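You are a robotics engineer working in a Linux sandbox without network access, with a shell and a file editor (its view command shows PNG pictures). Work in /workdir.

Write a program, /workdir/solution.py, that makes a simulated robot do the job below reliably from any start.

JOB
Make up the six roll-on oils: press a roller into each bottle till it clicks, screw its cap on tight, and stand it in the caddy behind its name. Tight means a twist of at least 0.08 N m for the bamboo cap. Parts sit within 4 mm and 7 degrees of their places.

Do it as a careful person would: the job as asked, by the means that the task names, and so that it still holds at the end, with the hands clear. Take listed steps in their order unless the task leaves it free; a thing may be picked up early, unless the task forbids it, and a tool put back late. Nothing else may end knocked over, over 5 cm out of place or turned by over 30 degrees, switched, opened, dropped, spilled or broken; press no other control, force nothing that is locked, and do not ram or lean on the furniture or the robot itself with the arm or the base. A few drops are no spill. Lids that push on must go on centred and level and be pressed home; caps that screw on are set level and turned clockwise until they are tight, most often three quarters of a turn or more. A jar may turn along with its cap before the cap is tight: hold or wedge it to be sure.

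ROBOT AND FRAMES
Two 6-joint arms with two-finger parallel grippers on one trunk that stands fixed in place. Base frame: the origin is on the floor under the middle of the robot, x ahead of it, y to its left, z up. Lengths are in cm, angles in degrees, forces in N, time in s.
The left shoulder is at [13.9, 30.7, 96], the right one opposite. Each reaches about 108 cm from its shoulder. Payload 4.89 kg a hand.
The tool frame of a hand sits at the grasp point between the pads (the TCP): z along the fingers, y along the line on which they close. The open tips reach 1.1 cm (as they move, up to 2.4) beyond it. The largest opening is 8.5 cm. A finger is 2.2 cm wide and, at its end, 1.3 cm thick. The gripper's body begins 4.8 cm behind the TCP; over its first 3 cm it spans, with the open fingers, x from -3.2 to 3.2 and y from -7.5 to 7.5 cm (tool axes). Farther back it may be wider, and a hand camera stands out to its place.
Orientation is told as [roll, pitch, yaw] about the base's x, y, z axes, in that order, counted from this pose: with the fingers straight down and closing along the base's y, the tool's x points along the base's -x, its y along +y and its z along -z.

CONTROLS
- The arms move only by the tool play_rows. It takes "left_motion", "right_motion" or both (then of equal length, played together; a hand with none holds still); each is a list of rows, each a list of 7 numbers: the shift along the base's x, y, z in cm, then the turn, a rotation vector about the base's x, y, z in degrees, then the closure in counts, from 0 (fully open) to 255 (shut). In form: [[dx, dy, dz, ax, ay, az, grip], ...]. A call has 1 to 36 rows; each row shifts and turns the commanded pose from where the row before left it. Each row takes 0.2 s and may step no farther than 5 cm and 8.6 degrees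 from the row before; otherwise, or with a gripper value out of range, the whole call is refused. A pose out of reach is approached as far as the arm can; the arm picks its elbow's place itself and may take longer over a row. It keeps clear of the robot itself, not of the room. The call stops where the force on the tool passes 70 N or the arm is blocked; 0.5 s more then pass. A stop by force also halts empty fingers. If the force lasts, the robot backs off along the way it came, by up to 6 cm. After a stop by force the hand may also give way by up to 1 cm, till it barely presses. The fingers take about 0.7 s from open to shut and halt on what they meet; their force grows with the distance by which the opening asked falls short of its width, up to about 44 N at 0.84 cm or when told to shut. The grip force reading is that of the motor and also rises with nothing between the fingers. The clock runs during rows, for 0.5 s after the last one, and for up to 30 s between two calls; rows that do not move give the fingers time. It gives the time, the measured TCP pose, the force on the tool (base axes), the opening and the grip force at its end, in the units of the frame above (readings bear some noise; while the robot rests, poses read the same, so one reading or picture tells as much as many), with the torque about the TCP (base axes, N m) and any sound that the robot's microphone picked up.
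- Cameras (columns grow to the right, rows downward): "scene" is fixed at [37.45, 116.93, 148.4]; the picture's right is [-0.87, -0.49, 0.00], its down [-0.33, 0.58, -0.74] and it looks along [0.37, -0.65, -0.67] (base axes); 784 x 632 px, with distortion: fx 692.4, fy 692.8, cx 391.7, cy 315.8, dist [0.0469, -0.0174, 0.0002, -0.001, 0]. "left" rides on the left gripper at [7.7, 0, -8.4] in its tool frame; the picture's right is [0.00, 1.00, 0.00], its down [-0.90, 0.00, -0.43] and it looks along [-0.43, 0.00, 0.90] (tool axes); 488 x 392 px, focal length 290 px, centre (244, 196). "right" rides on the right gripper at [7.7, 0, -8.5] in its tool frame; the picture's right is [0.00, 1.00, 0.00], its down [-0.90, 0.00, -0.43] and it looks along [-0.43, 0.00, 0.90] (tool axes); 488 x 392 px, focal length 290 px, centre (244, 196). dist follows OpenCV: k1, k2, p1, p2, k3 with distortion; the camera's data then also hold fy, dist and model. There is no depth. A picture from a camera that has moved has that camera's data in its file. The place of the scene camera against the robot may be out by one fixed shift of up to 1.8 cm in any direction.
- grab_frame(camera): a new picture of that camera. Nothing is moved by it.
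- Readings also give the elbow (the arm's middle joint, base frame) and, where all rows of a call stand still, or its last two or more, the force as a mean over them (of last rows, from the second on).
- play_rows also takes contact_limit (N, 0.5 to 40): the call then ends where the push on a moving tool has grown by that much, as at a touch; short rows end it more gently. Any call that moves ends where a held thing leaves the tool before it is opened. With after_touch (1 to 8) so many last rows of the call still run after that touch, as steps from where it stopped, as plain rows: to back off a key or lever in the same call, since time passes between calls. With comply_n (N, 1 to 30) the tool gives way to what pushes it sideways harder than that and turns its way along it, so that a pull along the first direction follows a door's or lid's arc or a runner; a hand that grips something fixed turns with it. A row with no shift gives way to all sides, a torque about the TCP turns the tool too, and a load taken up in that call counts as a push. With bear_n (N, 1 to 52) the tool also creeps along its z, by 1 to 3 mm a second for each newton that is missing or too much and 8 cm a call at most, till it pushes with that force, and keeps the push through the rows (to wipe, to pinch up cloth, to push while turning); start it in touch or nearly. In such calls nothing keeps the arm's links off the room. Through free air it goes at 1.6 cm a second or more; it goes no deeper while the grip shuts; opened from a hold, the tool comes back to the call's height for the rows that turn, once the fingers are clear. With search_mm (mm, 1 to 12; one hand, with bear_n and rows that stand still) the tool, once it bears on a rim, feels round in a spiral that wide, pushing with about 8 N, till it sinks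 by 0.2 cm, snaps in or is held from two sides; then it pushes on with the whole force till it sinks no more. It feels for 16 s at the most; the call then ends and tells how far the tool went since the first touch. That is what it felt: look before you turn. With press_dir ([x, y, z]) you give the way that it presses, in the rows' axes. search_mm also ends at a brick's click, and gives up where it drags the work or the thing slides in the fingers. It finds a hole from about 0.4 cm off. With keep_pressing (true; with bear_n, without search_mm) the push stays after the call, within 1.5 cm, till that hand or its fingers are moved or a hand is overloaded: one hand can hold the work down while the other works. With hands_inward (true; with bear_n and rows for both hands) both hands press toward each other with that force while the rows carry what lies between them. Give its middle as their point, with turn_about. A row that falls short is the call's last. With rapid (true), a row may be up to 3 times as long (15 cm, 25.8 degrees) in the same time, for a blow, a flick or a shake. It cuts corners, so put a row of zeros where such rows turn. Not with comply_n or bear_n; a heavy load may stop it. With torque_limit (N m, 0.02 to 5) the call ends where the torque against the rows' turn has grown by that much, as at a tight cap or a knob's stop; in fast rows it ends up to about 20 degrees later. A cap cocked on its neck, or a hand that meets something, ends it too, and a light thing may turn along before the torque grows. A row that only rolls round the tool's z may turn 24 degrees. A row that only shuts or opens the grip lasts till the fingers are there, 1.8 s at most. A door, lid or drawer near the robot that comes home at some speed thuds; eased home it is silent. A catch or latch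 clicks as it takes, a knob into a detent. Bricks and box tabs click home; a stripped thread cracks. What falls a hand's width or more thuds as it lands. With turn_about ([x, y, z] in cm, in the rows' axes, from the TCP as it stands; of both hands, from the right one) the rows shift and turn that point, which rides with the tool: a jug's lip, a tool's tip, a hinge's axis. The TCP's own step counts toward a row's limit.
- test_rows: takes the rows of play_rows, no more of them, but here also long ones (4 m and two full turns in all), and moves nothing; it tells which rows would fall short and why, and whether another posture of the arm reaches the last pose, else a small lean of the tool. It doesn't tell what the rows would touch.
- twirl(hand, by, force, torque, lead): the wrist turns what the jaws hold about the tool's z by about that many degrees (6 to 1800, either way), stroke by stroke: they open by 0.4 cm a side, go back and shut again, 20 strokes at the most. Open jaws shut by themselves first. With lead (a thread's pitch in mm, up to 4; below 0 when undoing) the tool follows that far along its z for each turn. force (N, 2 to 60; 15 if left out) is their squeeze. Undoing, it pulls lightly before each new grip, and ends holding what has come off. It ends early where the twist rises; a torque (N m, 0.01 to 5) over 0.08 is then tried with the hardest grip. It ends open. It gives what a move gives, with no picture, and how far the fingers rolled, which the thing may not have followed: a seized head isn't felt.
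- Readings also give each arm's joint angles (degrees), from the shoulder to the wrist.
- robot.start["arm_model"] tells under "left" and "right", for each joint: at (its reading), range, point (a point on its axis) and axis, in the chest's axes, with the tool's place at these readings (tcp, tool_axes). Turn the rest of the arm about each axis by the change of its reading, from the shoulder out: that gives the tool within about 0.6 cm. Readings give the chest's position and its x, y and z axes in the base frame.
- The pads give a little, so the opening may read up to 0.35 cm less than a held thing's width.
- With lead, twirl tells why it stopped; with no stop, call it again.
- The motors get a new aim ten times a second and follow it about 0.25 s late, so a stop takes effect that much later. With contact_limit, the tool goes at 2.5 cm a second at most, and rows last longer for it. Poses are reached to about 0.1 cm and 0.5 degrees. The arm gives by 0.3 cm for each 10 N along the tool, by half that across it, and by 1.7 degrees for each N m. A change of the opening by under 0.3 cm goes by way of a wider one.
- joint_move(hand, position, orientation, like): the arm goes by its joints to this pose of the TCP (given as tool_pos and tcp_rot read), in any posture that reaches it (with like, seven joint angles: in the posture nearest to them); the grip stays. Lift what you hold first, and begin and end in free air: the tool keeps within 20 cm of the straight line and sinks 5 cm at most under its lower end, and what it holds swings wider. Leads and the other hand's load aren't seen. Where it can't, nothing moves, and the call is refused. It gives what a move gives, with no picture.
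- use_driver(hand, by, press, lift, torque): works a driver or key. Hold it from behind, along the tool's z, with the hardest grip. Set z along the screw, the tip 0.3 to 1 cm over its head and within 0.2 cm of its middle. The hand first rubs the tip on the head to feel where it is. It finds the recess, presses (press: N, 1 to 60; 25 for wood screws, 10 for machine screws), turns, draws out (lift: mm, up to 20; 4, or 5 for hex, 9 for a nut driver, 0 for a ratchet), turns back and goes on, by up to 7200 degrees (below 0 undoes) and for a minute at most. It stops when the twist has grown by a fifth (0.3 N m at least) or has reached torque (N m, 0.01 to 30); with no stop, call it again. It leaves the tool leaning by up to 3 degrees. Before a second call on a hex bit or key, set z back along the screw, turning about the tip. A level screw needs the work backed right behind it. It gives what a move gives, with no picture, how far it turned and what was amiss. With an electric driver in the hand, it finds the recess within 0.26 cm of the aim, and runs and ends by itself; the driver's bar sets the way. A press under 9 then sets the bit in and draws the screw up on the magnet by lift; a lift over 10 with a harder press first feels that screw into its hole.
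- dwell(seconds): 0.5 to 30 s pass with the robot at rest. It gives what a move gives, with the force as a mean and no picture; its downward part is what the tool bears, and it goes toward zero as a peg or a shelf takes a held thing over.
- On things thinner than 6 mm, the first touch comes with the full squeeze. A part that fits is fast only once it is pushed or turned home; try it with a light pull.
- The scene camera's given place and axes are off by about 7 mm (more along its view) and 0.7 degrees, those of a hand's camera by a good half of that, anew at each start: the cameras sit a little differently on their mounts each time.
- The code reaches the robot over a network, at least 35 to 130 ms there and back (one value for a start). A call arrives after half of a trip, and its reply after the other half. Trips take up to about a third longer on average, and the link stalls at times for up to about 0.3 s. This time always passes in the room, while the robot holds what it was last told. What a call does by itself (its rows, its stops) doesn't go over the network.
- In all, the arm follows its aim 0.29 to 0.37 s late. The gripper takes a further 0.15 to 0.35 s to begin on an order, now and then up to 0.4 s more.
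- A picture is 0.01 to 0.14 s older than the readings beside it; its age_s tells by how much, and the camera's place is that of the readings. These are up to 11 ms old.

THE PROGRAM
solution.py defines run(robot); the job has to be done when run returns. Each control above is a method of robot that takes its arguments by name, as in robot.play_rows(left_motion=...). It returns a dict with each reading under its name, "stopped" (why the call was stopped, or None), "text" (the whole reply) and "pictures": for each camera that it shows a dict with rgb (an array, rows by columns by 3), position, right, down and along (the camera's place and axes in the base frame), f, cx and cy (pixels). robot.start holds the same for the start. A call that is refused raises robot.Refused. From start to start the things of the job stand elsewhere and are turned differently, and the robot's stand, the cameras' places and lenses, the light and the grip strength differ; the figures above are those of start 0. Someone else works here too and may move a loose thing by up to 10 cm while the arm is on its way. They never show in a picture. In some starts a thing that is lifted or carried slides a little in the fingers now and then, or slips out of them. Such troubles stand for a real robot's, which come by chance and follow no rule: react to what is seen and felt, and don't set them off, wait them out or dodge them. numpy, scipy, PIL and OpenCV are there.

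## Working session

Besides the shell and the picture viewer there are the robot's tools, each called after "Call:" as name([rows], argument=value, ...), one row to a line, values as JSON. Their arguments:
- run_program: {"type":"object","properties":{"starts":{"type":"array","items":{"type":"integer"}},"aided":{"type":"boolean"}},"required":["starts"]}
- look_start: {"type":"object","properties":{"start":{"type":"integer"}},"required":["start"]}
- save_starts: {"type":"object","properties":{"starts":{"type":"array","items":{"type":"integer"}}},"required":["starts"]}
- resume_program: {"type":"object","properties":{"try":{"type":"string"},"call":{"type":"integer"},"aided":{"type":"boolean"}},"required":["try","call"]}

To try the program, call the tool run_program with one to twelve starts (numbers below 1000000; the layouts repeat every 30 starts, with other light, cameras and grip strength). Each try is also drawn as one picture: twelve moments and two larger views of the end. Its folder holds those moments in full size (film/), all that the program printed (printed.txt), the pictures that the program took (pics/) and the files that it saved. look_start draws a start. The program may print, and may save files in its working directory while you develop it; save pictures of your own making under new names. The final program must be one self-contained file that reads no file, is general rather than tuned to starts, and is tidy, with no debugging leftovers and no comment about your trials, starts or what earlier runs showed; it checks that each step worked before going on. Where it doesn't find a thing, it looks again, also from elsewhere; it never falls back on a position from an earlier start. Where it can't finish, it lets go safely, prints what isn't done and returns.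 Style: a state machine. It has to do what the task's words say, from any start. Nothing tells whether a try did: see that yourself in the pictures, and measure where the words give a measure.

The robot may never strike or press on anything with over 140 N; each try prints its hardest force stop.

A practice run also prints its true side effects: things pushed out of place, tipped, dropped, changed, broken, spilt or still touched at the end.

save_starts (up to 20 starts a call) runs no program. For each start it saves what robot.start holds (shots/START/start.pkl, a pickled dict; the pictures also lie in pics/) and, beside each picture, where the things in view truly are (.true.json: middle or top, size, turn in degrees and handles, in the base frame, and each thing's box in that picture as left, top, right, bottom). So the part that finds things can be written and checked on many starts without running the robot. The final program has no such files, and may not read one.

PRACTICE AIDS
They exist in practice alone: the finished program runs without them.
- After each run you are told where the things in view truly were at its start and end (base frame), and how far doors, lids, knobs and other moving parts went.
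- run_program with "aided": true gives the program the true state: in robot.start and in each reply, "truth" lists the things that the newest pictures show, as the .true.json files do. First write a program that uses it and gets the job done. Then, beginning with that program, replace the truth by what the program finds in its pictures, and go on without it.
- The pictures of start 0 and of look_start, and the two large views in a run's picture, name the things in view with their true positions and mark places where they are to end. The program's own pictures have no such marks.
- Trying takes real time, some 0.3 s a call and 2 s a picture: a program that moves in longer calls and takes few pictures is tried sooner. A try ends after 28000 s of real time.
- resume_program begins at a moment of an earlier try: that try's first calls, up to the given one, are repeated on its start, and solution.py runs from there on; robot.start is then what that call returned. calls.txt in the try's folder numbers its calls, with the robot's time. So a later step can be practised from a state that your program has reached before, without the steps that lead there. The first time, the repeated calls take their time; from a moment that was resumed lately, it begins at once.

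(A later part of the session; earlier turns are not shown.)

```bash
cd /workdir && cat src/d_hands.py src/e_job.py
```

```text
# ------------------------------------------------------------------------------------------- hands

STILL = np.zeros(6)


class Mishap(Exception):
    """A step didn't go as it should."""


class Hand:
    """Moves one hand and keeps its latest readings."""

    def __init__(self, robot, side):
        self.robot, self.side, self.reading = robot, side, robot.start
        self.closure = 0
        self.load = None  # the part that it carries, in the tool frame
        self.clicked = False

    def read(self, name):
        return self.reading[f"{self.side}_{name}"]

    @property
    def pose(self):
        axes = Rotation.from_euler("xyz", self.read("tcp_rot"), degrees=True).as_matrix() @ DOWN
        return Pose(np.array(self.read("tool_pos")), axes)

    @property
    def opening(self):
        return self.read("gripper_width")

    def boxes(self):
        """The space that the hand takes with its load, or at any opening if it has none."""
        if self.load is None:
            return np.vstack([hand_boxes(WIDE_OPEN), [((-1.5, -5.9, -4.8), (1.5, 5.9, 2.5))]])
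        points = self.load.surface()
        return np.vstack([hand_boxes(self.opening), [(points.min(0), points.max(0))]])

    def surface(self):
        return self.pose.to_base(np.vstack([box_points(box, 1.3) for box in hand_boxes(self.opening)]))

    def play(self, rows, **options):
        """Play rows of shift and turn. Tells whether a limit among the options ended them."""
        for first in range(0, len(rows), 36):
            motion = [[*map(float, row), self.closure] for row in rows[first:first + 36]]
            self.reading = self.robot.play_rows(**{f"{self.side}_motion": motion}, **options)
            self.clicked |= any("heard" in line and "snap" in line for line in self.reading["text"].splitlines())
            stop = self.reading["stopped"]
            if self.load and self.opening < 1.4 * RADIUS[self.load.kind]:
                kind, self.load = self.load.kind, None
                raise Mishap(f"the {kind} is no longer in the fingers")
            if stop and (not options or "passed its limit" in stop or "left the tool" in stop):
                raise Mishap(stop)
            if stop:
                return True
        return False

    def follow(self, poses, step=4.5, **options):
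        """Go straight from pose to pose, in rows of that length at most, and come to rest."""
        rows, last = [], self.pose
        for pose in poses:
            change = last.change_to(pose)
            count = int(max(np.linalg.norm(change[:3]) / step, np.linalg.norm(change[3:]) / 8.4)) + 1
            rows += [change / count] * count
            last = pose
        return self.play(rows + [STILL] * 2, **options)

    def settle(self, goal):
        """Bring the foot of the load, or else the pads, to their place at a pose that the hand is nearly in."""
        point = self.load.at(0) if self.load else 1.5 * Z
        for _ in range(3):
            miss = goal.to_base(point) - self.pose.to_base(point)
            if np.linalg.norm(miss) > 2:
                raise Mishap(f"the {self.side} hand didn't get to its place")
            if (np.abs(miss) < [0.06, 0.06, 0.09]).all():
                return
            self.play([np.r_[0.8 * miss, 0, 0, 0], STILL])

    def approach(self, goal):
        """Go straight to a pose, ready to stop at a touch, and settle there."""
        if self.follow([goal], 0.5, contact_limit=4):
            if np.linalg.norm(self.pose.position - goal.position) > 0.5:
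                raise Mishap(f"the {self.side} hand met something on its way")
            goal = goal.shifted(Z * (self.pose.position[2] + 0.1 - goal.position[2]))
        self.settle(goal)

    def feel_down(self, goal, start, force=3):
        """Sink slowly from that high above a pose till the load bears. Gives the height above the pose."""
        raised = goal.shifted(Z * start)
        if self.pose.position[2] < raised.position[2]:
            self.follow([self.pose.shifted(Z * (raised.position[2] - self.pose.position[2])), raised])
        self.approach(raised)
        self.follow([self.pose.shifted(-Z * (start + 1))], 0.15, contact_limit=force)
        return self.pose.position[2] - goal.position[2]

    def spin(self, degrees, **options):
        """Roll an upright hand, clockwise below zero. Tells whether a limit ended it."""
        count = int(abs(degrees) / 22) + 1
        return self.play([np.r_[0, 0, 0, 0, 0, degrees / count]] * count, **options)

    def set_jaws(self, opening):
        closure = int(np.clip(round(255 * (1 - opening / WIDE_OPEN)), 0, 255))
        if closure != self.closure:
            self.closure = closure
            self.play([STILL])

    def squeeze(self, kind, opening=0.0):
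        self.set_jaws(opening)
        if not -0.4 < self.opening - 2 * RADIUS[kind] < 0.25:
            raise Mishap(f"the {self.side} fingers didn't close on a {kind}")

    def take_up(self, part):
        """Note that a part rides with the hand from now on. The pads have centred it between them."""
        pose, flat = self.pose, [1, 0, 1]
        self.load = Part(part.kind, pose.to_tool(part.middle) * flat, unit(part.axis @ pose.axes * flat), part.colour)

    def let_go(self, play=1.1):
        """Open the fingers a little. Gives the part as it is left."""
        load, pose, self.load = self.load, self.pose, None
        self.set_jaws(2 * RADIUS[load.kind] + play)
        return replace(load, middle=pose.to_base(load.middle), axis=pose.axes @ load.axis)

    def photograph(self):
        """A picture of the hand's camera, and the shapes of what the hand itself hides in it."""
        shapes = [box_points(box) for box in finger_boxes(self.opening)] + (self.load.pieces() if self.load else [])
        picture = self.robot.grab_frame(camera=self.side)["pictures"][self.side]
        return picture, [self.pose.to_base(shape) for shape in shapes]


class Vise(Hand):
    """The right hand. It reaches in level from beyond the table's edge and holds a bottle low on its body."""
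    BEARING, OPENING, INSET, BACK = 30.0, 4.6, 4.5, 10.0
    AXES = attitude(BEARING, 82) @ turn(Z, 180)
    SPAN = np.arange(12.0, 36.1)  # the stretch of the edge that it can serve, in y
    POSTURE = [37.6, 60.1, 0.0, 70.7, 30.7, -82.7, -1.3]

    def __init__(self, robot):
        super().__init__(robot, "right")
        self.engaged = False

    def grip_pose(self, spot, back=0.0):
        return Pose(spot + 3.2 * Z - (1.2 + back) * self.AXES[:, 2], self.AXES)

    def unfold(self):
        """Turn the hand level in the free air in front of the table."""
        self.follow([Pose(np.array([48.0, 5.0, 100.0]), DOWN)])
        ready = Pose(np.array([50.0, 12.0, 88.0]), self.AXES)
        self.reading = self.robot.joint_move(hand=self.side, position=ready.position.tolist(),
                                             orientation=ready.angles.tolist(), like=self.POSTURE)
        self.settle(ready)

    def stand_by(self, spot):
        self.set_jaws(self.OPENING)
        self.follow([self.grip_pose(spot, self.BACK)])

    def clamp(self, bottle):
        """Close on a standing bottle. Gives it as it stands then, centred between the pads."""
        self.engaged = True
        self.approach(self.grip_pose(bottle.at(0)))
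        self.squeeze(bottle.kind)
        pose = self.pose
        across = unit(pose.axes[:, 1] * [1, 1, 0])
        return replace(bottle, middle=bottle.middle + across * ((pose.to_base(1.2 * Z) - bottle.middle) @ across))

    def release(self):
        if self.engaged:
            self.set_jaws(self.OPENING)
            self.follow([self.pose.shifted(-self.BACK * self.AXES[:, 2])], 2.0)
            self.engaged = False


# --------------------------------------------------------------------------------------------- job

State = Enum("State", "PREPARE SURVEY GAUGE CHOOSE INSPECT TIDY CLAMP PRESS_ROLLER SEAT_CAP SCREW_CAP "
                      "STOW RECOVER FINISH END")
Stage = IntEnum("Stage", "BARE ROLLER_IN CAP_ON TIGHT")

# Where the camera is aimed in a survey, and the yaw of the hand. The turned views serve its calibration.
SURVEY = ([(72, y, 0) for y in range(8, 99, 18)] + [(90, y, 0) for y in range(100, 11, -22)]
          + [(90, 42, -90), (90, 60, 90), (88, 52, 150)])
MAX_SEARCHES, MAX_MISHAPS, MAX_STEPS = 3, 30, 400

# A cap needs 0.08 N m. It is turned against well more than that, with a squeeze that slips before the thread strips.
CAP_TORQUE, SURE_TORQUE, CAP_SQUEEZE = 0.2, 0.15, 2.0
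CAP_PITCH, STROKE, LEAST_TURN = 0.3, 305.0, 400.0


class Job:
    """The states of the job. Each does one step, checks it and gives the next state."""

    def __init__(self, robot):
        self.hand, self.vise, self.scene = Hand(robot, "left"), Vise(robot), Scene()
        self.mount = np.zeros(6)
        self.stages = dict.fromkeys(OILS, Stage.BARE)
        self.spot = None  # where the next bottle is to stand in the vise
        self.target = self.purpose = None  # the part to fetch next, and the state that it is wanted for
        self.searches = self.mishaps = 0
        self.checked = False  # whether a survey has seen the caddy since the last oil went in

    # Looking and moving

    def room(self, level=None, without=None):
        """The room as the left hand finds it now."""
        things = [thing for thing in self.scene.things() if thing is not without]
        points = np.vstack([self.scene.obstacles(things), self.vise.surface()])
        return Room(self.scene.table if level is None else level, points)

    def travel(self, goal):
        least_x = self.scene.edge + EDGE_MARGIN if self.hand.load else -np.inf
        self.hand.follow(self.room().route(self.hand.pose, goal, self.hand.boxes(), least_x))

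    def look(self, target, yaw, distance):
        self.travel(self.room().viewpoint(target, yaw, distance, self.hand.boxes()))
        if not self.hand.load:
            self.hand.set_jaws(WIDE_OPEN)
        return self.hand.photograph()

    def views(self, shots):
        return [View(*shot, self.mount, self.scene.table) for shot in shots]

    def detect(self, views, area):
        """Bring the list of parts up to date, and note which bottles have a cap on."""
        scene = self.scene
        scene.parts = [part for part in scene.parts if not is_absent(part, views)]
        scene.detect(views, area, any(self.stages[colour] > Stage.BARE for colour in self.loose_colours()))
        for part in scene.parts:
            if part.kind == "bottle":
                self.stages[part.colour] = min(self.stages[part.colour], Stage.ROLLER_IN)
            elif part.kind == "oil" and self.stages[part.colour] == Stage.ROLLER_IN:
                self.stages[part.colour] = Stage.CAP_ON

    def grasp_for(self, part):
        return self.room(part.floor, part).grasp(part)

    def close_on(self, part, grasp):
        if grasp is None:
            raise Mishap(f"there is no room to take a {part.kind}")
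        self.travel(grasp.pose)
        self.hand.set_jaws(grasp.opening)
        self.hand.approach(grasp.pose)
        self.hand.squeeze(part.kind)

    def pick_target(self):
        self.close_on(self.target, self.grasp_for(self.target))
        self.scene.parts.remove(self.target)
        self.hand.take_up(self.target)

    def bring(self, spots, tilt=0, yaws=YAWS):
        """Carry the load to above the best of these spots. Gives the pose in which it would rest there."""
        goal = self.room(without=self.scene.work).placing(self.hand.load, spots, tilt, yaws)
        if goal is None:
            raise Mishap(f"there is no room to set a {self.hand.load.kind} down")
        self.travel(goal)
        return goal

    def set_down(self, goal):
        """Lower the load onto the table and let go. Gives the part as it is left."""
        if self.hand.feel_down(goal, 1.2) > 1.0:
            raise Mishap(f"something is under the {self.hand.load.kind}")
        part = self.hand.let_go()
        if part.tilt < 10:
            return standing(part.kind, np.r_[part.at(0)[:2], self.scene.table], part.colour)
        return replace(part, floor=self.scene.table)

    def open_spots(self):
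        """A few places near the left hand, well within the table and its reach, with the most space around them."""
        spots = self.scene.plane(0)[::12, ::12][self.scene.inland[::12, ::12] > EDGE_MARGIN]
        spots = spots[apart(spots, ARM_BASE) < 82]
        space = KDTree(self.room().points[:, :2]).query(spots[:, :2])[0]
        return spots[np.argsort(apart(spots, self.hand.pose.position) / 25 - np.minimum(space, 9))[:6]]

    def put_aside(self):
        """Set the load down in the open, upright if the grip allows it."""
        goal = self.bring(self.open_spots(), resting_tilts(self.hand.load.axis)[0])
        self.scene.parts.append(self.set_down(goal))

    # Deciding

    def loose_colours(self):
        return [colour for colour in OILS if colour not in self.scene.stowed]

    def loose(self, *kinds):
        """The loose parts of these kinds; the nearest to the caddy first, since it fills up around them."""
        parts = [part for part in self.scene.parts if part.kind in kinds]
        return sorted(parts, key=lambda part: self.scene.caddy.distance(part.middle))

    def parts_are_missing(self):
        stages = [self.stages[colour] for colour in self.loose_colours()]
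        return (len(self.loose("bottle", "oil")) < len(stages) - bool(self.scene.work)
                or len(self.loose("roller")) < sum(stage < Stage.ROLLER_IN for stage in stages)
                or len(self.loose("cap")) < sum(stage < Stage.CAP_ON for stage in stages))

    def can_finish(self, bottle):
        stage = self.stages[bottle.colour]
        return (stage >= Stage.ROLLER_IN or self.loose("roller")) and (stage >= Stage.CAP_ON or self.loose("cap"))

    def gets_walled_in(self, part):
        """Whether a full caddy would bar the way to a part."""
        if self.scene.caddy.distance(part.middle) > 12:
            return False
        full = self.scene.obstacles([self.scene.in_hole(colour) for colour in OILS])
        return Room(part.floor, full).grasp(part) is None

    def find_spot(self, bottle):
        """Choose the freest place along the table's edge for the vise. Gives the parts that are in its way."""
        scene, boxes = self.scene, hand_boxes(self.vise.OPENING)
        rooms = {part: Room(scene.table, part.surface()) for part in scene.parts if part is not bottle}

        def gaps(spot):
            return {part: min(room.gap(self.vise.grip_pose(spot), boxes, 6.0), part.distance(spot) - 3.5)
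                    for part, room in rooms.items()}

        columns = [scene.cell(np.array([0, y]))[1] for y in self.vise.SPAN]
        spots = [scene.plane(0)[np.argmax(scene.inland[:, column] > self.vise.INSET), column] for column in columns]
        spots = [spot for spot in spots if scene.inland[scene.cell(spot)] > self.vise.INSET]
        self.spot = max(spots, key=lambda spot: min(gaps(spot).values(), default=0)
                        - abs(spot[1] - self.vise.SPAN.mean()) / 10)
        return [part for part, gap in gaps(self.spot).items() if gap < 0.8]

    def fetch(self, parts, purpose):
        """Go on with the first of these parts that the hand can get at."""
        self.target, self.purpose = next(filter(self.grasp_for, parts), None), purpose
        return self.target and State.INSPECT

    # States

    def prepare(self):
        self.vise.unfold()
        return State.SURVEY

    def survey(self):
        """Look over the whole table; each further search does so from other places."""
        scene, (shift, twist) = self.scene, ((0, 0), (9, 50), (-5, -50))[self.searches % 3]
        shots = [self.look(np.array([x, y + shift, scene.table]), yaw or twist, 32) for x, y, yaw in SURVEY]
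        if scene.caddy is None:
            self.mount, features = calibrate([picture for picture, _ in shots])
            scene.find_table(features)
            scene.find_card(features)
        views = self.views(shots)
        self.searches += 1
        if not scene.find_fixtures(views):
            return State.SURVEY if self.searches < MAX_SEARCHES else State.FINISH
        scene.stowed = [colour for colour in scene.stowed if shows_cap(scene.in_hole(colour), views)]
        self.checked = True
        self.detect(views, True)
        return State.CHOOSE if scene.gauged else State.GAUGE

    def gauge(self):
        """Touch the table. What the pictures had its height wrong by is how far the camera sits out along the tool."""
        spot = self.open_spots()[0]
        goal = Pose(spot + Z * tip_reach(0), attitude(arm_bearing(spot), 0))
        self.travel(goal)
        self.hand.set_jaws(0)
        rise = self.hand.feel_down(goal, 1.5)
        self.scene.shift_up(rise)
        self.mount[:3] -= rise * np.array([0.0, CAMERA_AXIS[0], CAMERA_AXIS[2]])
        self.scene.gauged = rise > -0.8
        return State.CHOOSE if self.scene.gauged else State.GAUGE

    def choose(self):
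        if not self.loose_colours():
            return State.FINISH if self.checked else State.SURVEY
        if self.parts_are_missing() and self.searches < MAX_SEARCHES:
            return State.SURVEY
        state = self.choose_for_work() if self.scene.work else self.choose_bottle()
        if state is None:
            raise Mishap("the hand can't get at the next part")
        return state

    def choose_for_work(self):
        stage = self.stages[self.scene.work.colour]
        if stage == Stage.BARE:
            return self.fetch(self.loose("roller"), State.PRESS_ROLLER)
        if stage == Stage.ROLLER_IN:
            return self.fetch(self.loose("cap"), State.SEAT_CAP)
        return State.SCREW_CAP if stage == Stage.CAP_ON else State.STOW

    def choose_bottle(self):
        """With the vise empty: first put the table in order, then go on with the most advanced bottle."""
        bottles = sorted(filter(self.can_finish, self.loose("bottle", "oil")),
                         key=lambda bottle: -self.stages[bottle.colour])
        if not bottles:
            return State.FINISH
        parts = self.scene.parts
        state = (self.fetch([part for part in parts if not part.upright], State.CHOOSE)
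                 or self.fetch(filter(self.gets_walled_in, parts), State.TIDY))
        if state or not self.fetch(bottles, State.CLAMP):
            return state
        in_the_way = self.find_spot(self.target)
        return self.fetch(in_the_way, State.TIDY) if in_the_way else State.INSPECT

    def inspect(self):
        """Look at the target closely from three sides, and at what is around it."""
        part, scene = self.target, self.scene
        straight = arm_bearing(part.middle)
        way = 1 if arm_posture(self.hand.pose)[1] < 0 else -1
        views = self.views([self.look(part.middle, straight + way * yaw, 22) for yaw in (-110, 0, 110)])
        scene.parts.remove(part)
        self.detect(views, apart(scene.grid, part.middle) < 12)
        self.target = next((found for found in scene.parts
                            if found.kind == part.kind and part.distance(found.middle) < 1.5), None)
        if self.target is None:
            self.searches = 0
            return State.CHOOSE
        return self.purpose if self.target.upright else State.TIDY

    def tidy(self):
        """Move a part that has fallen or is badly placed into the open."""
        self.pick_target()
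        self.put_aside()
        return State.CHOOSE

    def clamp(self):
        """Stand a bottle in the vise. The two hands close across each other, which tells its place both ways."""
        self.vise.stand_by(self.spot)
        self.pick_target()
        self.scene.work = self.set_down(self.bring([self.spot], yaws=(self.vise.BEARING - 90, self.vise.BEARING + 90)))
        self.travel(self.hand.pose.shifted(Z * 12))
        self.scene.work = self.vise.clamp(self.scene.work)
        return State.CHOOSE

    def press_roller(self):
        hand, bottle = self.hand, self.scene.work
        self.pick_target()
        goal = self.bring([bottle.at(ROLLER_SEAT)])
        hand.clicked = False
        hand.feel_down(goal, 1.5, force=8)
        if not hand.clicked:
            hand.play([STILL] * 4, bear_n=10, search_mm=5, press_dir=[0, 0, -1])
        if not hand.clicked:
            raise Mishap("the roller didn't click in")
        self.stages[bottle.colour] = Stage.ROLLER_IN
        self.scene.work = standing("oil", bottle.at(0), bottle.colour)
        hand.let_go()
        return State.CHOOSE

    def seat_cap(self):
        """Set a cap on the neck. Where it stops high, on the roller, feel for the neck along the pads."""
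        hand, bottle = self.hand, self.scene.work
        self.pick_target()
        goal = self.bring([bottle.at(CAP_SEAT)])
        along = unit(goal.axes[:, 0] * [1, 1, 0])
        if not any(hand.feel_down(goal.shifted(along * shift), 2.6) < 0.9 for shift in (0.0, 0.25, -0.25, 0.5, -0.5)):
            raise Mishap("the cap doesn't go onto the neck")
        self.stages[bottle.colour] = Stage.CAP_ON
        hand.let_go()
        return State.CHOOSE

    def screw_cap(self):
        """Turn the cap stroke by stroke, centred on the bottle, till it has gone down its thread and is tight."""
        hand, cap = self.hand, cap_on(self.scene.work, CAP_SEAT)
        first_yaw = arm_bearing(cap.middle) + STROKE / 2
        start = grasp_pose(cap, first_yaw, 0)
        self.travel(start)
        hand.set_jaws(3.6)
        hand.approach(start)
        turned = twist = 0.0
        for _ in range(6):
            hand.settle(start.shifted(-Z * min(turned / 360 * CAP_PITCH, 0.6)))
            hand.squeeze("cap", CAP_SQUEEZE)
            if hand.spin(-STROKE, bear_n=4, torque_limit=CAP_TORQUE):
                hand.play([np.r_[0, 0, 0, 0, 0, -2.5]] * 4 + [STILL])
                twist = hand.read("wrist_torque")[2]
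            stroke = first_yaw - unwound_angles(hand.pose)[2]
            turned, sunk = turned + stroke, start.position[2] - hand.pose.position[2]
            hand.set_jaws(3.6)
            if twist > SURE_TORQUE:
                break
            hand.spin(stroke)
        NOTE("screw", turned, twist, sunk)
        if twist < SURE_TORQUE or turned < LEAST_TURN or sunk < 0.3:
            self.take_cap_off()
            raise Mishap("the cap didn't take its thread")
        self.stages[self.scene.work.colour] = Stage.TIGHT
        return State.CHOOSE

    def take_cap_off(self):
        hand = self.hand
        for _ in range(3):
            hand.set_jaws(3.6)
            hand.spin(arm_bearing(self.scene.work.middle) - STROKE / 2 - unwound_angles(hand.pose)[2])
            hand.squeeze("cap")
            hand.spin(STROKE, bear_n=2)
        hand.take_up(cap_on(self.scene.work, CAP_SEAT))
        self.stages[self.scene.work.colour] = Stage.ROLLER_IN

    def stow(self):
        """Take the oil by its cap, at the lean that its hole asks for, and stand it in the caddy."""
        hand, scene, oil = self.hand, self.scene, self.scene.work
        seat = LENGTH["oil"] - LENGTH["cap"]
        at_hole = self.grasp_for(cap_on(scene.in_hole(oil.colour), seat))
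        if at_hole is None:
            raise Mishap("there is no room at the caddy")
        self.close_on(oil, self.room(without=oil).grasp(cap_on(oil, seat), (at_hole.lean,)))
        self.vise.release()
        self.scene.work = None
        hand.take_up(oil)
        name = scene.caddy.place(slot(oil.colour) * 0.6, NAME_ROW)
        shots = [self.look(name, arm_bearing(name), 24)]
        yaw = [at_hole.pose.angles[2]]
        self.bring([scene.in_hole(oil.colour).at(0)], yaws=yaw)
        caddy, fit = fit_caddy(scene.caddy, self.views(shots + [hand.photograph()]), 0)
        NOTE("caddy", caddy, fit, scene.caddy)
        if fit < FAIR_FIT["caddy"] or apart(caddy.top, scene.caddy.top) > 1:
            raise Mishap("the caddy isn't where it was")
        scene.caddy = caddy
        goal = resting_pose(hand.load, scene.in_hole(oil.colour).at(0), yaw[0], 0)
        shifts = [0 * X] + [radius * heading(way) for radius in (0.3, 0.55) for way in (0, 180, 60, 240, 120, 300)]
        if not any(hand.feel_down(goal.shifted(shift), HOLE_DEPTH + 0.8) < 0.8 for shift in shifts):
            raise Mishap("the oil doesn't go into its hole")
        hand.let_go(0.9)
        scene.stowed.append(oil.colour)
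        self.checked = False
        return State.CHOOSE

    def clear_hands(self):
        """Put down what the left hand carries, raise it and take the vise away."""
        if self.hand.load:
            self.put_aside()
        self.hand.set_jaws(max(self.hand.opening, min(self.hand.opening + 1.0, 4.0)))
        self.travel(self.hand.pose.shifted(Z * max(0.0, self.scene.table + 18 - self.hand.pose.position[2])))
        self.vise.release()
        self.scene.work = None

    def recover(self):
        """Get both hands free and begin again from what a new survey shows."""
        self.mishaps += 1
        if self.mishaps > MAX_MISHAPS:
            return State.FINISH
        self.clear_hands()
        self.scene.parts, self.searches = [], 0
        return State.SURVEY

    def finish(self):
        try:
            self.clear_hands()
            self.travel(Pose(np.array([self.scene.edge, 55.0, self.scene.table + 30]), DOWN))
        except (Mishap, self.hand.robot.Refused) as trouble:
            print(f"The hands aren't clear: {trouble}.")
        left_to_do = ("roller, cap and caddy", "cap and caddy", "tightening and caddy", "caddy")
        for colour in self.loose_colours():
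            print(f"Not done for the {colour} oil: {left_to_do[self.stages[colour] - 1]}.")
        print(f"{len(self.scene.stowed)} of {len(OILS)} oils are made up and stand in the caddy.")
        return State.END


def run(robot):
    job, state = Job(robot), State.PREPARE
    for step in count():
        if state is State.END:
            return
        if step >= MAX_STEPS:
            state = State.FINISH
        try:
            state = getattr(job, state.name.lower())()
        except (Mishap, robot.Refused) as trouble:
            print(f"{state.name}: {trouble}.")
            state = State.RECOVER
```

```bash
cd /workdir && cat src/a_base.py src/c_plan.py src/z_dev.py build.sh
```

```text
"""Make up six roll-on oils.

The left hand looks, fetches and screws. The right hand lies level at the table's edge and serves as a
vise for the bottle in work. Lengths are in cm, angles in degrees, forces in N, all in the base frame.
"""
from dataclasses import dataclass, replace
from enum import Enum, IntEnum
from itertools import combinations, count, product

import cv2
import numpy as np
from scipy import ndimage
from scipy.optimize import least_squares
from scipy.spatial import KDTree
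from scipy.spatial.transform import Rotation

X, Y, Z = np.eye(3)
DOWN = np.diag([-1.0, 1.0, -1.0])

# The oils in the order of their names along the caddy.
OILS = ("red", "orange", "yellow", "green", "blue", "purple")

# The outline of each part as convex pieces of (height, radius) rings. An "oil" is a bottle with a cap on.
SHAPES = {
    "roller": ([(0.05, 0.55), (0.8, 0.55)], [(0.8, 0.75), (1.7, 0.75), (2.0, 0.32)]),
    "cap": ([(0, 1.3), (3.1, 1.3)],),
    "bottle": ([(0, 1.3), (5.55, 1.3), (6.35, 0.75)], [(6.35, 0.75), (7.25, 0.75)]),
    "oil": ([(0, 1.3), (6.3, 1.3)], [(6.3, 1.3), (9.4, 1.3)]),
}
LENGTH = {"roller": 2.25, "cap": 3.1, "bottle": 7.4, "oil": 9.4}
RADIUS = {"roller": 0.75, "cap": 1.3, "bottle": 1.3, "oil": 1.3}

# Heights above a bottle's foot: of a roller that has clicked in, and of a cap that sits loose on the neck.
ROLLER_SEAT, CAP_SEAT = 6.6, 6.9

CADDY_SIZE = (35.0, 8.0, 3.2)
CADDY_PITCH = 5.6
HOLE_ROW, HOLE_DEPTH = 1.2, 2.2
NAME_ROW, NAME_SIZE = -2.2, (4.8, 2.0)
BOARD_HEIGHT, BOARD_HOLE_FLOOR = 1.8, 1.0

# Where the camera is aimed to look for things: x from, x to, y from, y to, and the height to begin with.
WORK_AREA = (56.0, 108.0, 2.0, 122.0)
USUAL_TABLE_HEIGHT = 75.0


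# ---------------------------------------------------------------------------------------- geometry

def turn(axis, degrees):
    return cv2.Rodrigues(axis * np.radians(degrees))[0]


def heading(degrees):
    return np.array([np.cos(np.radians(degrees)), np.sin(np.radians(degrees)), 0.0])


def bearing(vector):
    return np.degrees(np.arctan2(vector[1], vector[0]))


def unit(vector):
    return vector / np.linalg.norm(vector)


def wrap(degrees):
    return (degrees + 180) % 360 - 180


def apart(a, b):
    """Distance as seen from above."""
    return np.linalg.norm((np.asarray(a) - b)[..., :2], axis=-1)


def lattice(*axes):
    return np.stack(np.meshgrid(*axes, indexing="ij"), -1).reshape(-1, len(axes))


def climb(score, start, steps, levels):
    """Pattern search for the highest score; the steps are halved at each level."""
    best, steps = np.array(start, float), np.array(steps, float)
    top = score(best)
    for _ in range(levels):
        for _ in range(8):
            before = top
            for step in np.diag(steps)[steps > 0]:
                for trial in (best + step, best - step):
                    value = score(trial)
                    if value > top:
                        best, top = trial, value
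                        break
            if top == before:
                break
        steps /= 2
    return best, top


def box_points(box, spacing=np.inf):
    """Points through a box that is given by its low and high corners; without a spacing, its corners."""
    return lattice(*[np.linspace(low, high, int((high - low) / spacing) + 2) for low, high in zip(*box)])


@dataclass(eq=False)
class Pose:
    """The place and axes of a tool."""
    position: np.ndarray
    axes: np.ndarray

    @property
    def angles(self):
        return Rotation.from_matrix(self.axes @ DOWN).as_euler("xyz", degrees=True)

    def shifted(self, shift):
        return Pose(self.position + shift, self.axes)

    def change_to(self, other):
        """The shift and the turn that lead to another pose."""
        twist = Rotation.from_matrix(other.axes @ self.axes.T).as_rotvec(degrees=True)
        return np.r_[other.position - self.position, twist]

    def to_base(self, points):
        return self.position + points @ self.axes.T

    def to_tool(self, points):
        return (points - self.position) @ self.axes


@dataclass(eq=False)
class Part:
    """A round part; its axis points from its foot to its top."""
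    kind: str
    middle: np.ndarray
    axis: np.ndarray
    colour: str = ""
    floor: float = -np.inf  # the height of the surface that it stands on or in

    @property
    def tilt(self):
        return np.degrees(np.arccos(np.clip(self.axis[2], -1, 1)))

    @property
    def upright(self):
        return self.tilt < 1

    def at(self, height):
        return self.middle + np.multiply.outer(height - LENGTH[self.kind] / 2, self.axis)

    def rings(self, profile, count=20):
        across = unit(np.cross(self.axis, Z if abs(self.axis[2]) < 0.9 else X))
        angles = np.linspace(0, 2 * np.pi, count, endpoint=False)
        circle = np.outer(np.cos(angles), across) + np.outer(np.sin(angles), np.cross(self.axis, across))
        heights, radii = np.array(profile, float).T
        return (self.at(heights)[:, None] + radii[:, None, None] * circle).reshape(-1, 3)

    def pieces(self):
        return [np.maximum(self.rings(profile), [-np.inf, -np.inf, self.floor]) for profile in SHAPES[self.kind]]

    def surface(self):
        heights, radii = np.concatenate(SHAPES[self.kind]).T
        levels = np.linspace(0, heights[-1], int(heights[-1] / 0.7) + 2)
        return self.rings(np.c_[levels, np.interp(levels, heights, radii)], 12)

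    def distance(self, point):
        """From a point to the part's axis."""
        height = (point - self.at(0)) @ self.axis
        return np.linalg.norm(point - self.at(np.clip(height, 0, LENGTH[self.kind])))

    def overlaps(self, other):
        return min(self.distance(other.middle) / RADIUS[self.kind], other.distance(self.middle) / RADIUS[other.kind]) < 1


def standing(kind, foot, colour=""):
    return Part(kind, foot + Z * LENGTH[kind] / 2, Z, colour, foot[2])


@dataclass
class Block:
    """A box on the table, given by the middle of its top."""
    top: np.ndarray
    yaw: float
    size: tuple

    def place(self, along, across):
        u, v = heading(self.yaw), heading(self.yaw + 90)
        return self.top + np.multiply.outer(along, u) + np.multiply.outer(across, v)

    def distance(self, points):
        """How far points lie outside the box as seen from above; below zero within it."""
        return (np.abs((points - self.top) @ turn(Z, self.yaw)) - np.array(self.size) / 2)[..., :2].max(-1)

    def covers(self, points, margin=0.0):
        return self.distance(points) < margin

    def surface(self):
        spans = [np.linspace(-side / 2, side / 2, int(side / 0.7) + 2) for side in self.size[:2]]
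        top = self.place(*lattice(*spans).T)
        rim = top[~self.covers(top, -0.1)]
        return np.vstack([top] + [rim - Z * drop for drop in np.arange(0.7, self.size[2], 0.7)])


def slot(colour):
    """How far from the caddy's middle the name and the hole of an oil are."""
    return (OILS.index(colour) - 2.5) * CADDY_PITCH


# ----------------------------------------------------------------------------------------- gripper

def tip_reach(opening):
    """How far the fingertips stand beyond the TCP; they swing on links."""
    return np.sqrt(5.75 ** 2 - (opening / 2 - 0.57) ** 2) - 3.3


def finger_boxes(opening):
    """Boxes (low corner, high corner) in the tool frame that hold the fingers; the two pads come first."""
    tip, half = tip_reach(opening), opening / 2
    finger = [((-1.15, half, tip - 3.2), (1.15, half + 1.6, tip)),
              ((-1.5, half - 0.2, tip - 5.1), (1.5, min(half + 3.3, 7.5), tip - 3.2)),
              ((-2.0, 0.0, -7.8), (2.0, min(half + 5.3, 7.5), tip - 5.1))]
    return [np.sort(np.array(box) * [1, side, 1], 0) for box in finger for side in (1, -1)]


def hand_boxes(opening):
    """The fingers, the palm, the barrel behind it, the camera and the plug across from that."""
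    return np.array(finger_boxes(opening) + [
        ((-3.3, -4.5, -7.8), (3.3, 4.5, -4.8)), ((-4.4, -4.4, -24.0), (4.4, 4.4, -7.8)),
        ((3.0, -2.6, -13.0), (11.0, 2.6, -6.8)), ((-7.5, -2.5, -14.0), (-4.0, 2.5, -9.0))])


# ---------------------------------------------------------------------------------------- planning

ARM_BASE = np.array([6.0, 42.0, 96.0])
WRIST_LENGTH, WRIST_LINK, WRIST_OFFSET, WRIST_RADIUS = 24.2, 10.0, 13.3, 7.0
MAX_STRETCH, MAX_ROLL = 80.5, 150.0
CAMERA_PLACE, CAMERA_AXIS = np.array([7.7, 0.0, -8.4]), np.array([-0.43, 0.0, 0.9])
WIDE_OPEN = 8.5

# For each part: the height at which the pads take it, and how far beyond that their tips go.
HOLD = {"roller": (1.3, 0.22), "cap": (2.2, 0.9), "bottle": (5.0, 0.6), "oil": (5.2, 0.6)}
YAWS = range(-180, 180, 15)
# The leans at which the hand can work at the table's level; above zero its camera is on the low side.
LEANS = range(-55, 36, 5)
TRAVEL_HEIGHT, TRAVEL_MARGIN, EDGE_MARGIN = 8.6, 1.5, 12.0


def attitude(yaw, lean):
    """The axes of a hand whose fingers close level and point down, or by the lean toward the yaw."""
    return turn(Z, yaw) @ turn(Y, -lean) @ DOWN


def upright_lean(axis):
    """The lean at which an axis that is given in the tool frame points up."""
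    return np.degrees(np.arctan2(-axis[0], -axis[2]))


def arm_bearing(wrist):
    """Where the left arm points when its wrist is at this place. At this yaw the hand isn't rolled."""
    return bearing(wrist - ARM_BASE) + np.degrees(np.arcsin(WRIST_OFFSET / apart(wrist, ARM_BASE)))


def arm_posture(pose):
    """The left arm's stretch, the roll of its hand and the places of its three wrist joints."""
    back, _, forward = pose.axes.T
    wrist = pose.position - WRIST_LENGTH * forward
    side = heading(arm_bearing(wrist) + 90)
    link = unit(np.cross(forward, side))
    joints = wrist + np.array([0 * link, -WRIST_LINK * link, WRIST_OFFSET * side - WRIST_LINK * link])
    roll = np.degrees(np.arctan2(-back @ np.cross(link, forward), -back @ link))
    return np.linalg.norm(joints[2] - ARM_BASE), roll, joints


def in_reach(pose):
    stretch, roll, _ = arm_posture(pose)
    return stretch < MAX_STRETCH and abs(roll) < MAX_ROLL


def unwound_angles(pose):
    """Roll, pitch and yaw, with the yaw counted so that the way between two of them passes no joint limit."""
    roll, pitch, yaw = pose.angles
    straight = arm_bearing(pose.position - WRIST_LENGTH * pose.axes[:, 2])
    return np.array([roll, pitch, straight + wrap(yaw - straight)])


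def lowest(pose, boxes):
    """The height of the lowest corner of boxes in the tool frame."""
    return pose.position[2] + (boxes * pose.axes[2]).min(1).sum(1).min()


def cap_on(bottle, seat):
    return standing("cap", bottle.at(seat))


def grasp_pose(part, yaw, lean):
    axes, width = attitude(yaw, lean), 2 * RADIUS[part.kind]
    height, depth = HOLD[part.kind]
    pose = Pose(part.at(height) + (depth - tip_reach(width)) * axes[:, 2], axes)
    return pose.shifted(Z * max(0.0, part.floor + 0.15 - lowest(pose, hand_boxes(width)[:2])))


def resting_pose(load, spot, yaw, tilt):
    """The pose in which a held part stands (tilt 0) or lies on a spot."""
    axes = attitude(yaw, wrap(upright_lean(load.axis) + tilt))
    middle = spot + Z * (RADIUS[load.kind] if tilt else LENGTH[load.kind] / 2)
    return Pose(middle - axes @ load.middle, axes)


def resting_tilts(axis):
    """The tilts at which a part can be set down, upright first, when its axis lies so in the tool frame."""
    return [tilt for tilt in (0, 90, -90, 135, -135) if LEANS[0] - 2 < wrap(upright_lean(axis) + tilt) < LEANS[-1] + 2]


def best_of(options):
    """Of pairs of a merit and a choice, the choice with the highest merit; None if all are impossible."""
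    merit, choice = max(options, key=lambda option: option[0], default=(-np.inf, None))
    return choice if merit > -np.inf else None


@dataclass
class Grasp:
    pose: Pose
    opening: float
    lean: float


class Room:
    """The space above a level, with points on all that rises into it."""

    def __init__(self, level, points):
        self.level, self.points = level, points[points[:, 2] > level + 0.05]
        self.tree = KDTree(self.points)

    def gap(self, pose, boxes, enough=3.0):
        """The distance from boxes in the tool frame to the nearest obstacle, if it is less than enough."""
        local = pose.to_tool(self.points)
        local = local[((local > boxes[:, 0].min(0) - enough) & (local < boxes[:, 1].max(0) + enough)).all(1)]
        outside = np.maximum(np.maximum(boxes[:, None, 0] - local, local - boxes[:, None, 1]), 0)
        return np.sqrt((outside ** 2).sum(-1).min(initial=enough ** 2))

    def clearance(self, pose, boxes):
        """How far the left hand and wrist keep from everything; the pads alone may come down to the level."""
        joints = arm_posture(pose)[2]
        wrist = min(self.tree.query(joints)[0].min(), joints[:, 2].min() - self.level) - WRIST_RADIUS
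        return min(self.gap(pose, boxes), wrist, lowest(pose, boxes[2:]) - self.level)

    def merit(self, pose, opening):
        """How good a pose is to work in: clear of things, upright and little rolled."""
        if not (in_reach(pose) and in_reach(pose.shifted(Z * TRAVEL_HEIGHT))):
            return -np.inf
        clearance = self.clearance(pose, hand_boxes(opening))
        lean = np.degrees(np.arccos(min(1.0, -pose.axes[2, 2])))
        return min(clearance, 1.5) - lean / 25 - abs(arm_posture(pose)[1]) / 500 if clearance > 0.2 else -np.inf

    def grasps(self, part, leans):
        yaws = YAWS if abs(part.axis[2]) > 0.99 else (bearing(part.axis), bearing(-part.axis))
        for yaw, lean in product(yaws, leans):
            pose = grasp_pose(part, yaw, lean)
            tilts = resting_tilts(part.axis @ pose.axes)
            for play, penalty in ((1.3, 0.0), (0.7, 0.7)):
                grasp = Grasp(pose, 2 * RADIUS[part.kind] + play, lean)
                yield self.merit(pose, grasp.opening) - penalty - abs(tilts[0]) / 10, grasp

    def grasp(self, part, leans=None):
        """The best way to take a part, such that a fallen one can be set down upright or nearer to it."""
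        if leans is None and part.upright:
            return self.grasp(part, (0,)) or self.grasp(part, range(-30, 36, 5))
        return best_of(self.grasps(part, LEANS if leans is None else leans))

    def placing(self, load, spots, tilt=0, yaws=YAWS):
        """The best pose to set a held part on one of these spots; a lying one with its top toward the arm."""
        def option(spot, yaw):
            pose = resting_pose(load, spot, yaw, tilt)
            outward = pose.axes @ load.axis @ unit((spot - ARM_BASE) * [1, 1, 0])
            return self.merit(pose, 2 * RADIUS[load.kind] + 1.3) - outward, pose

        return best_of(option(spot, yaw) for spot, yaw in product(spots, yaws))

    def above(self, pose, boxes, height=TRAVEL_HEIGHT):
        """The lowest pose, this one or above it, in which the boxes are that high and clear of everything."""
        pose = pose.shifted(Z * max(0.0, self.level + height - lowest(pose, boxes)))
        for _ in range(25):
            if self.clearance(pose, boxes) > TRAVEL_MARGIN - 0.01:
                break
            pose = pose.shifted(Z)
        return pose

    def route(self, start, goal, boxes, least_x):
        """Poses that lead up from the start and over all obstacles to a place above the goal.

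        Between its ends the route keeps beyond least_x, so that a load isn't carried along the table's edge.
        """
        length = apart(start.position, goal.position)
        first, last = unwound_angles(start), unwound_angles(goal)
        poses = []
        for share in np.linspace(0, 1, int(max(length / 3.2, np.linalg.norm(last - first) / 8)) + 2):
            position = start.position + share * (goal.position - start.position)
            position[0] = max(position[0], min(least_x, start.position[0] + 1.5 * share * length,
                                               goal.position[0] + 1.5 * (1 - share) * length))
            axes = Rotation.from_euler("xyz", first + share * (last - first), degrees=True).as_matrix() @ DOWN
            height = min(TRAVEL_HEIGHT, apart(position, start.position))
            poses.append(self.above(Pose(position, axes), boxes, height))
        heights = np.array([pose.position[2] for pose in poses])
        arch = ndimage.maximum_filter1d(heights, 3)
        arch = np.minimum(np.maximum.accumulate(arch), np.maximum.accumulate(arch[::-1])[::-1])
        return [pose.shifted(Z * rise) for pose, rise in zip(poses, arch - heights)] + poses[-1:]

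    def viewpoint(self, target, yaw, distance, boxes):
        """A pose that aims the hand camera at a target, leaning outward as far as the arm's reach needs."""
        for lean in range(0, 46, 5):
            axes = turn(heading(bearing(target - ARM_BASE) + 90), -lean) @ attitude(yaw, 0)
            pose = self.above(Pose(target - axes @ (CAMERA_PLACE + distance * CAMERA_AXIS), axes), boxes)
            if arm_posture(pose)[0] < MAX_STRETCH - 1:
                break
        return pose




# ======== development harness
import pickle, time, traceback
np.set_printoptions(precision=2, suppress=True, linewidth=200)
_LOG = open('log.txt', 'w', buffering=1)
def NOTE(*a): print(*[round(float(x), 3) if isinstance(x, (float, np.floating)) else x for x in a], file=_LOG)
class Proxy:
    def __init__(s, r):
        s.r, s.start, s.Refused, s.last, s.n, s.truth, s.recs, s.state = r, r.start, r.Refused, r.start, 0, r.start.get('truth') or [], [], ''
    def note(s, name, h, kw, r):
        s.n += 1; s.last = r
        extra = [l[:140] for l in r['text'].split('\n') if not l.startswith(('left_', 'right_', 'chest', 'clock', 'left joints', 'right joints', 'truth'))]
        NOTE(f"  #{s.n} t{r['clock']}", h[0], name, r[h + '_tool_pos'], r[h + '_tcp_rot'], 'F', r[h + '_ft_force'], 'Tz', r[h + '_wrist_torque'][2], 'w', r[h + '_gripper_width'], r[h + '_gripper_force'], kw or '', extra or '')
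        return r
    def play_rows(s, **kw):
        h = 'left' if 'left_motion' in kw else 'right'
        return s.note(f"{len(kw[h + '_motion'])}r", h, {k: v for k, v in kw.items() if 'motion' not in k}, s.r.play_rows(**kw))
    def __getattr__(s, name): return lambda **kw: s.note(name, kw.get('hand', 'left'), '', getattr(s.r, name)(**kw))
    def grab_frame(s, camera):
        r = s.r.grab_frame(camera=camera); s.n += 1; p = r['pictures'][camera]; s.truth = r.get('truth') or []
        s.recs.append(dict(tag=s.state, n=s.n, pic={k: v for k, v in p.items() if k != 'rgb'}, png=cv2.imencode('.png', p['rgb'])[1], last={k: v for k, v in s.last.items() if k not in ('pictures', 'truth', 'text')}, truth=s.truth))
        return r
    def near(s, part):
        c = [t for t in s.truth if {'oil': 'bottle'}.get(part.kind, part.kind) in t['name']]
        if not c: return None
        t = min(c, key=lambda t: np.linalg.norm(part.middle - t['centre']))
        return t['name'][:6], 'err', part.middle - t['centre'], 'tilt', t['tilt']
def _wrap(name):
    f = getattr(Job, name)
    def g(job):
        r = job.hand.robot; r.state = name; t0 = time.process_time()
        if name != 'choose': NOTE('==', name, f'call {r.n}', job.scene.work and job.scene.work.colour, job.target and (job.target.kind, job.target.colour, job.target.middle))
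        try: out = f(job)
        except Exception as e:
            NOTE('!! MISHAP', name, repr(e))
            if not isinstance(e, Mishap): NOTE(traceback.format_exc())
            raise
        sc = job.scene
        if name == 'survey':
            NOTE('SCENE', [sum(p.kind == k for p in sc.parts) for k in SHAPES], 'table', sc.table, 'edge', sc.edge, 'mount', job.mount, sc.caddy, 'stowed', sc.stowed, 'fallen', [p for p in sc.parts if not p.upright], 'cpu', time.process_time() - t0)
        if name == 'inspect': NOTE('FOUND', job.target and (job.target.kind, job.target.colour, job.target.middle, round(job.target.tilt), r.near(job.target)), 'cpu', time.process_time() - t0)
        if name == 'gauge': NOTE('TABLE', sc.table, job.mount)
        if name == 'clamp': NOTE('WORK', job.scene.work.middle)
        if name in ('survey', 'inspect'): r.recs[-1]['job'] = pickle.dumps(dict(mount=job.mount, table=sc.table, caddy=sc.caddy and vars(sc.caddy), parts=[vars(p) for p in sc.parts]))
        return out
    setattr(Job, name, g)
for _s in State:
    if _s is not State.END: _wrap(_s.name.lower())
_feel = Hand.feel_down
def _feel2(s, goal, start, force=3):
    h = _feel(s, goal, start, force); NOTE('FEEL', s.load and s.load.kind, h, 'xy', (s.pose.position - goal.position)[:2], 'lean', round(upright_lean(goal.axes[2])), 'click', s.clicked); return h
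Hand.feel_down = _feel2
_run = run
def run(robot):
    p = Proxy(robot); t0 = time.time()
    try: _run(p)
    finally:
        pickle.dump(p.recs, open('recs.pkl', 'wb')); NOTE('REAL', time.time() - t0, 'cpu', time.process_time())
#!/bin/bash
# build.sh dev [extra.py] | final
cd /workdir
if [ "$1" = final ]; then cat src/[a-y]_*.py | grep -v '^ *NOTE(' > solution.py; else cat src/[a-y]_*.py src/z_dev.py $2 > solution.py; fi
python -m py_compile solution.py && wc -l solution.py
```

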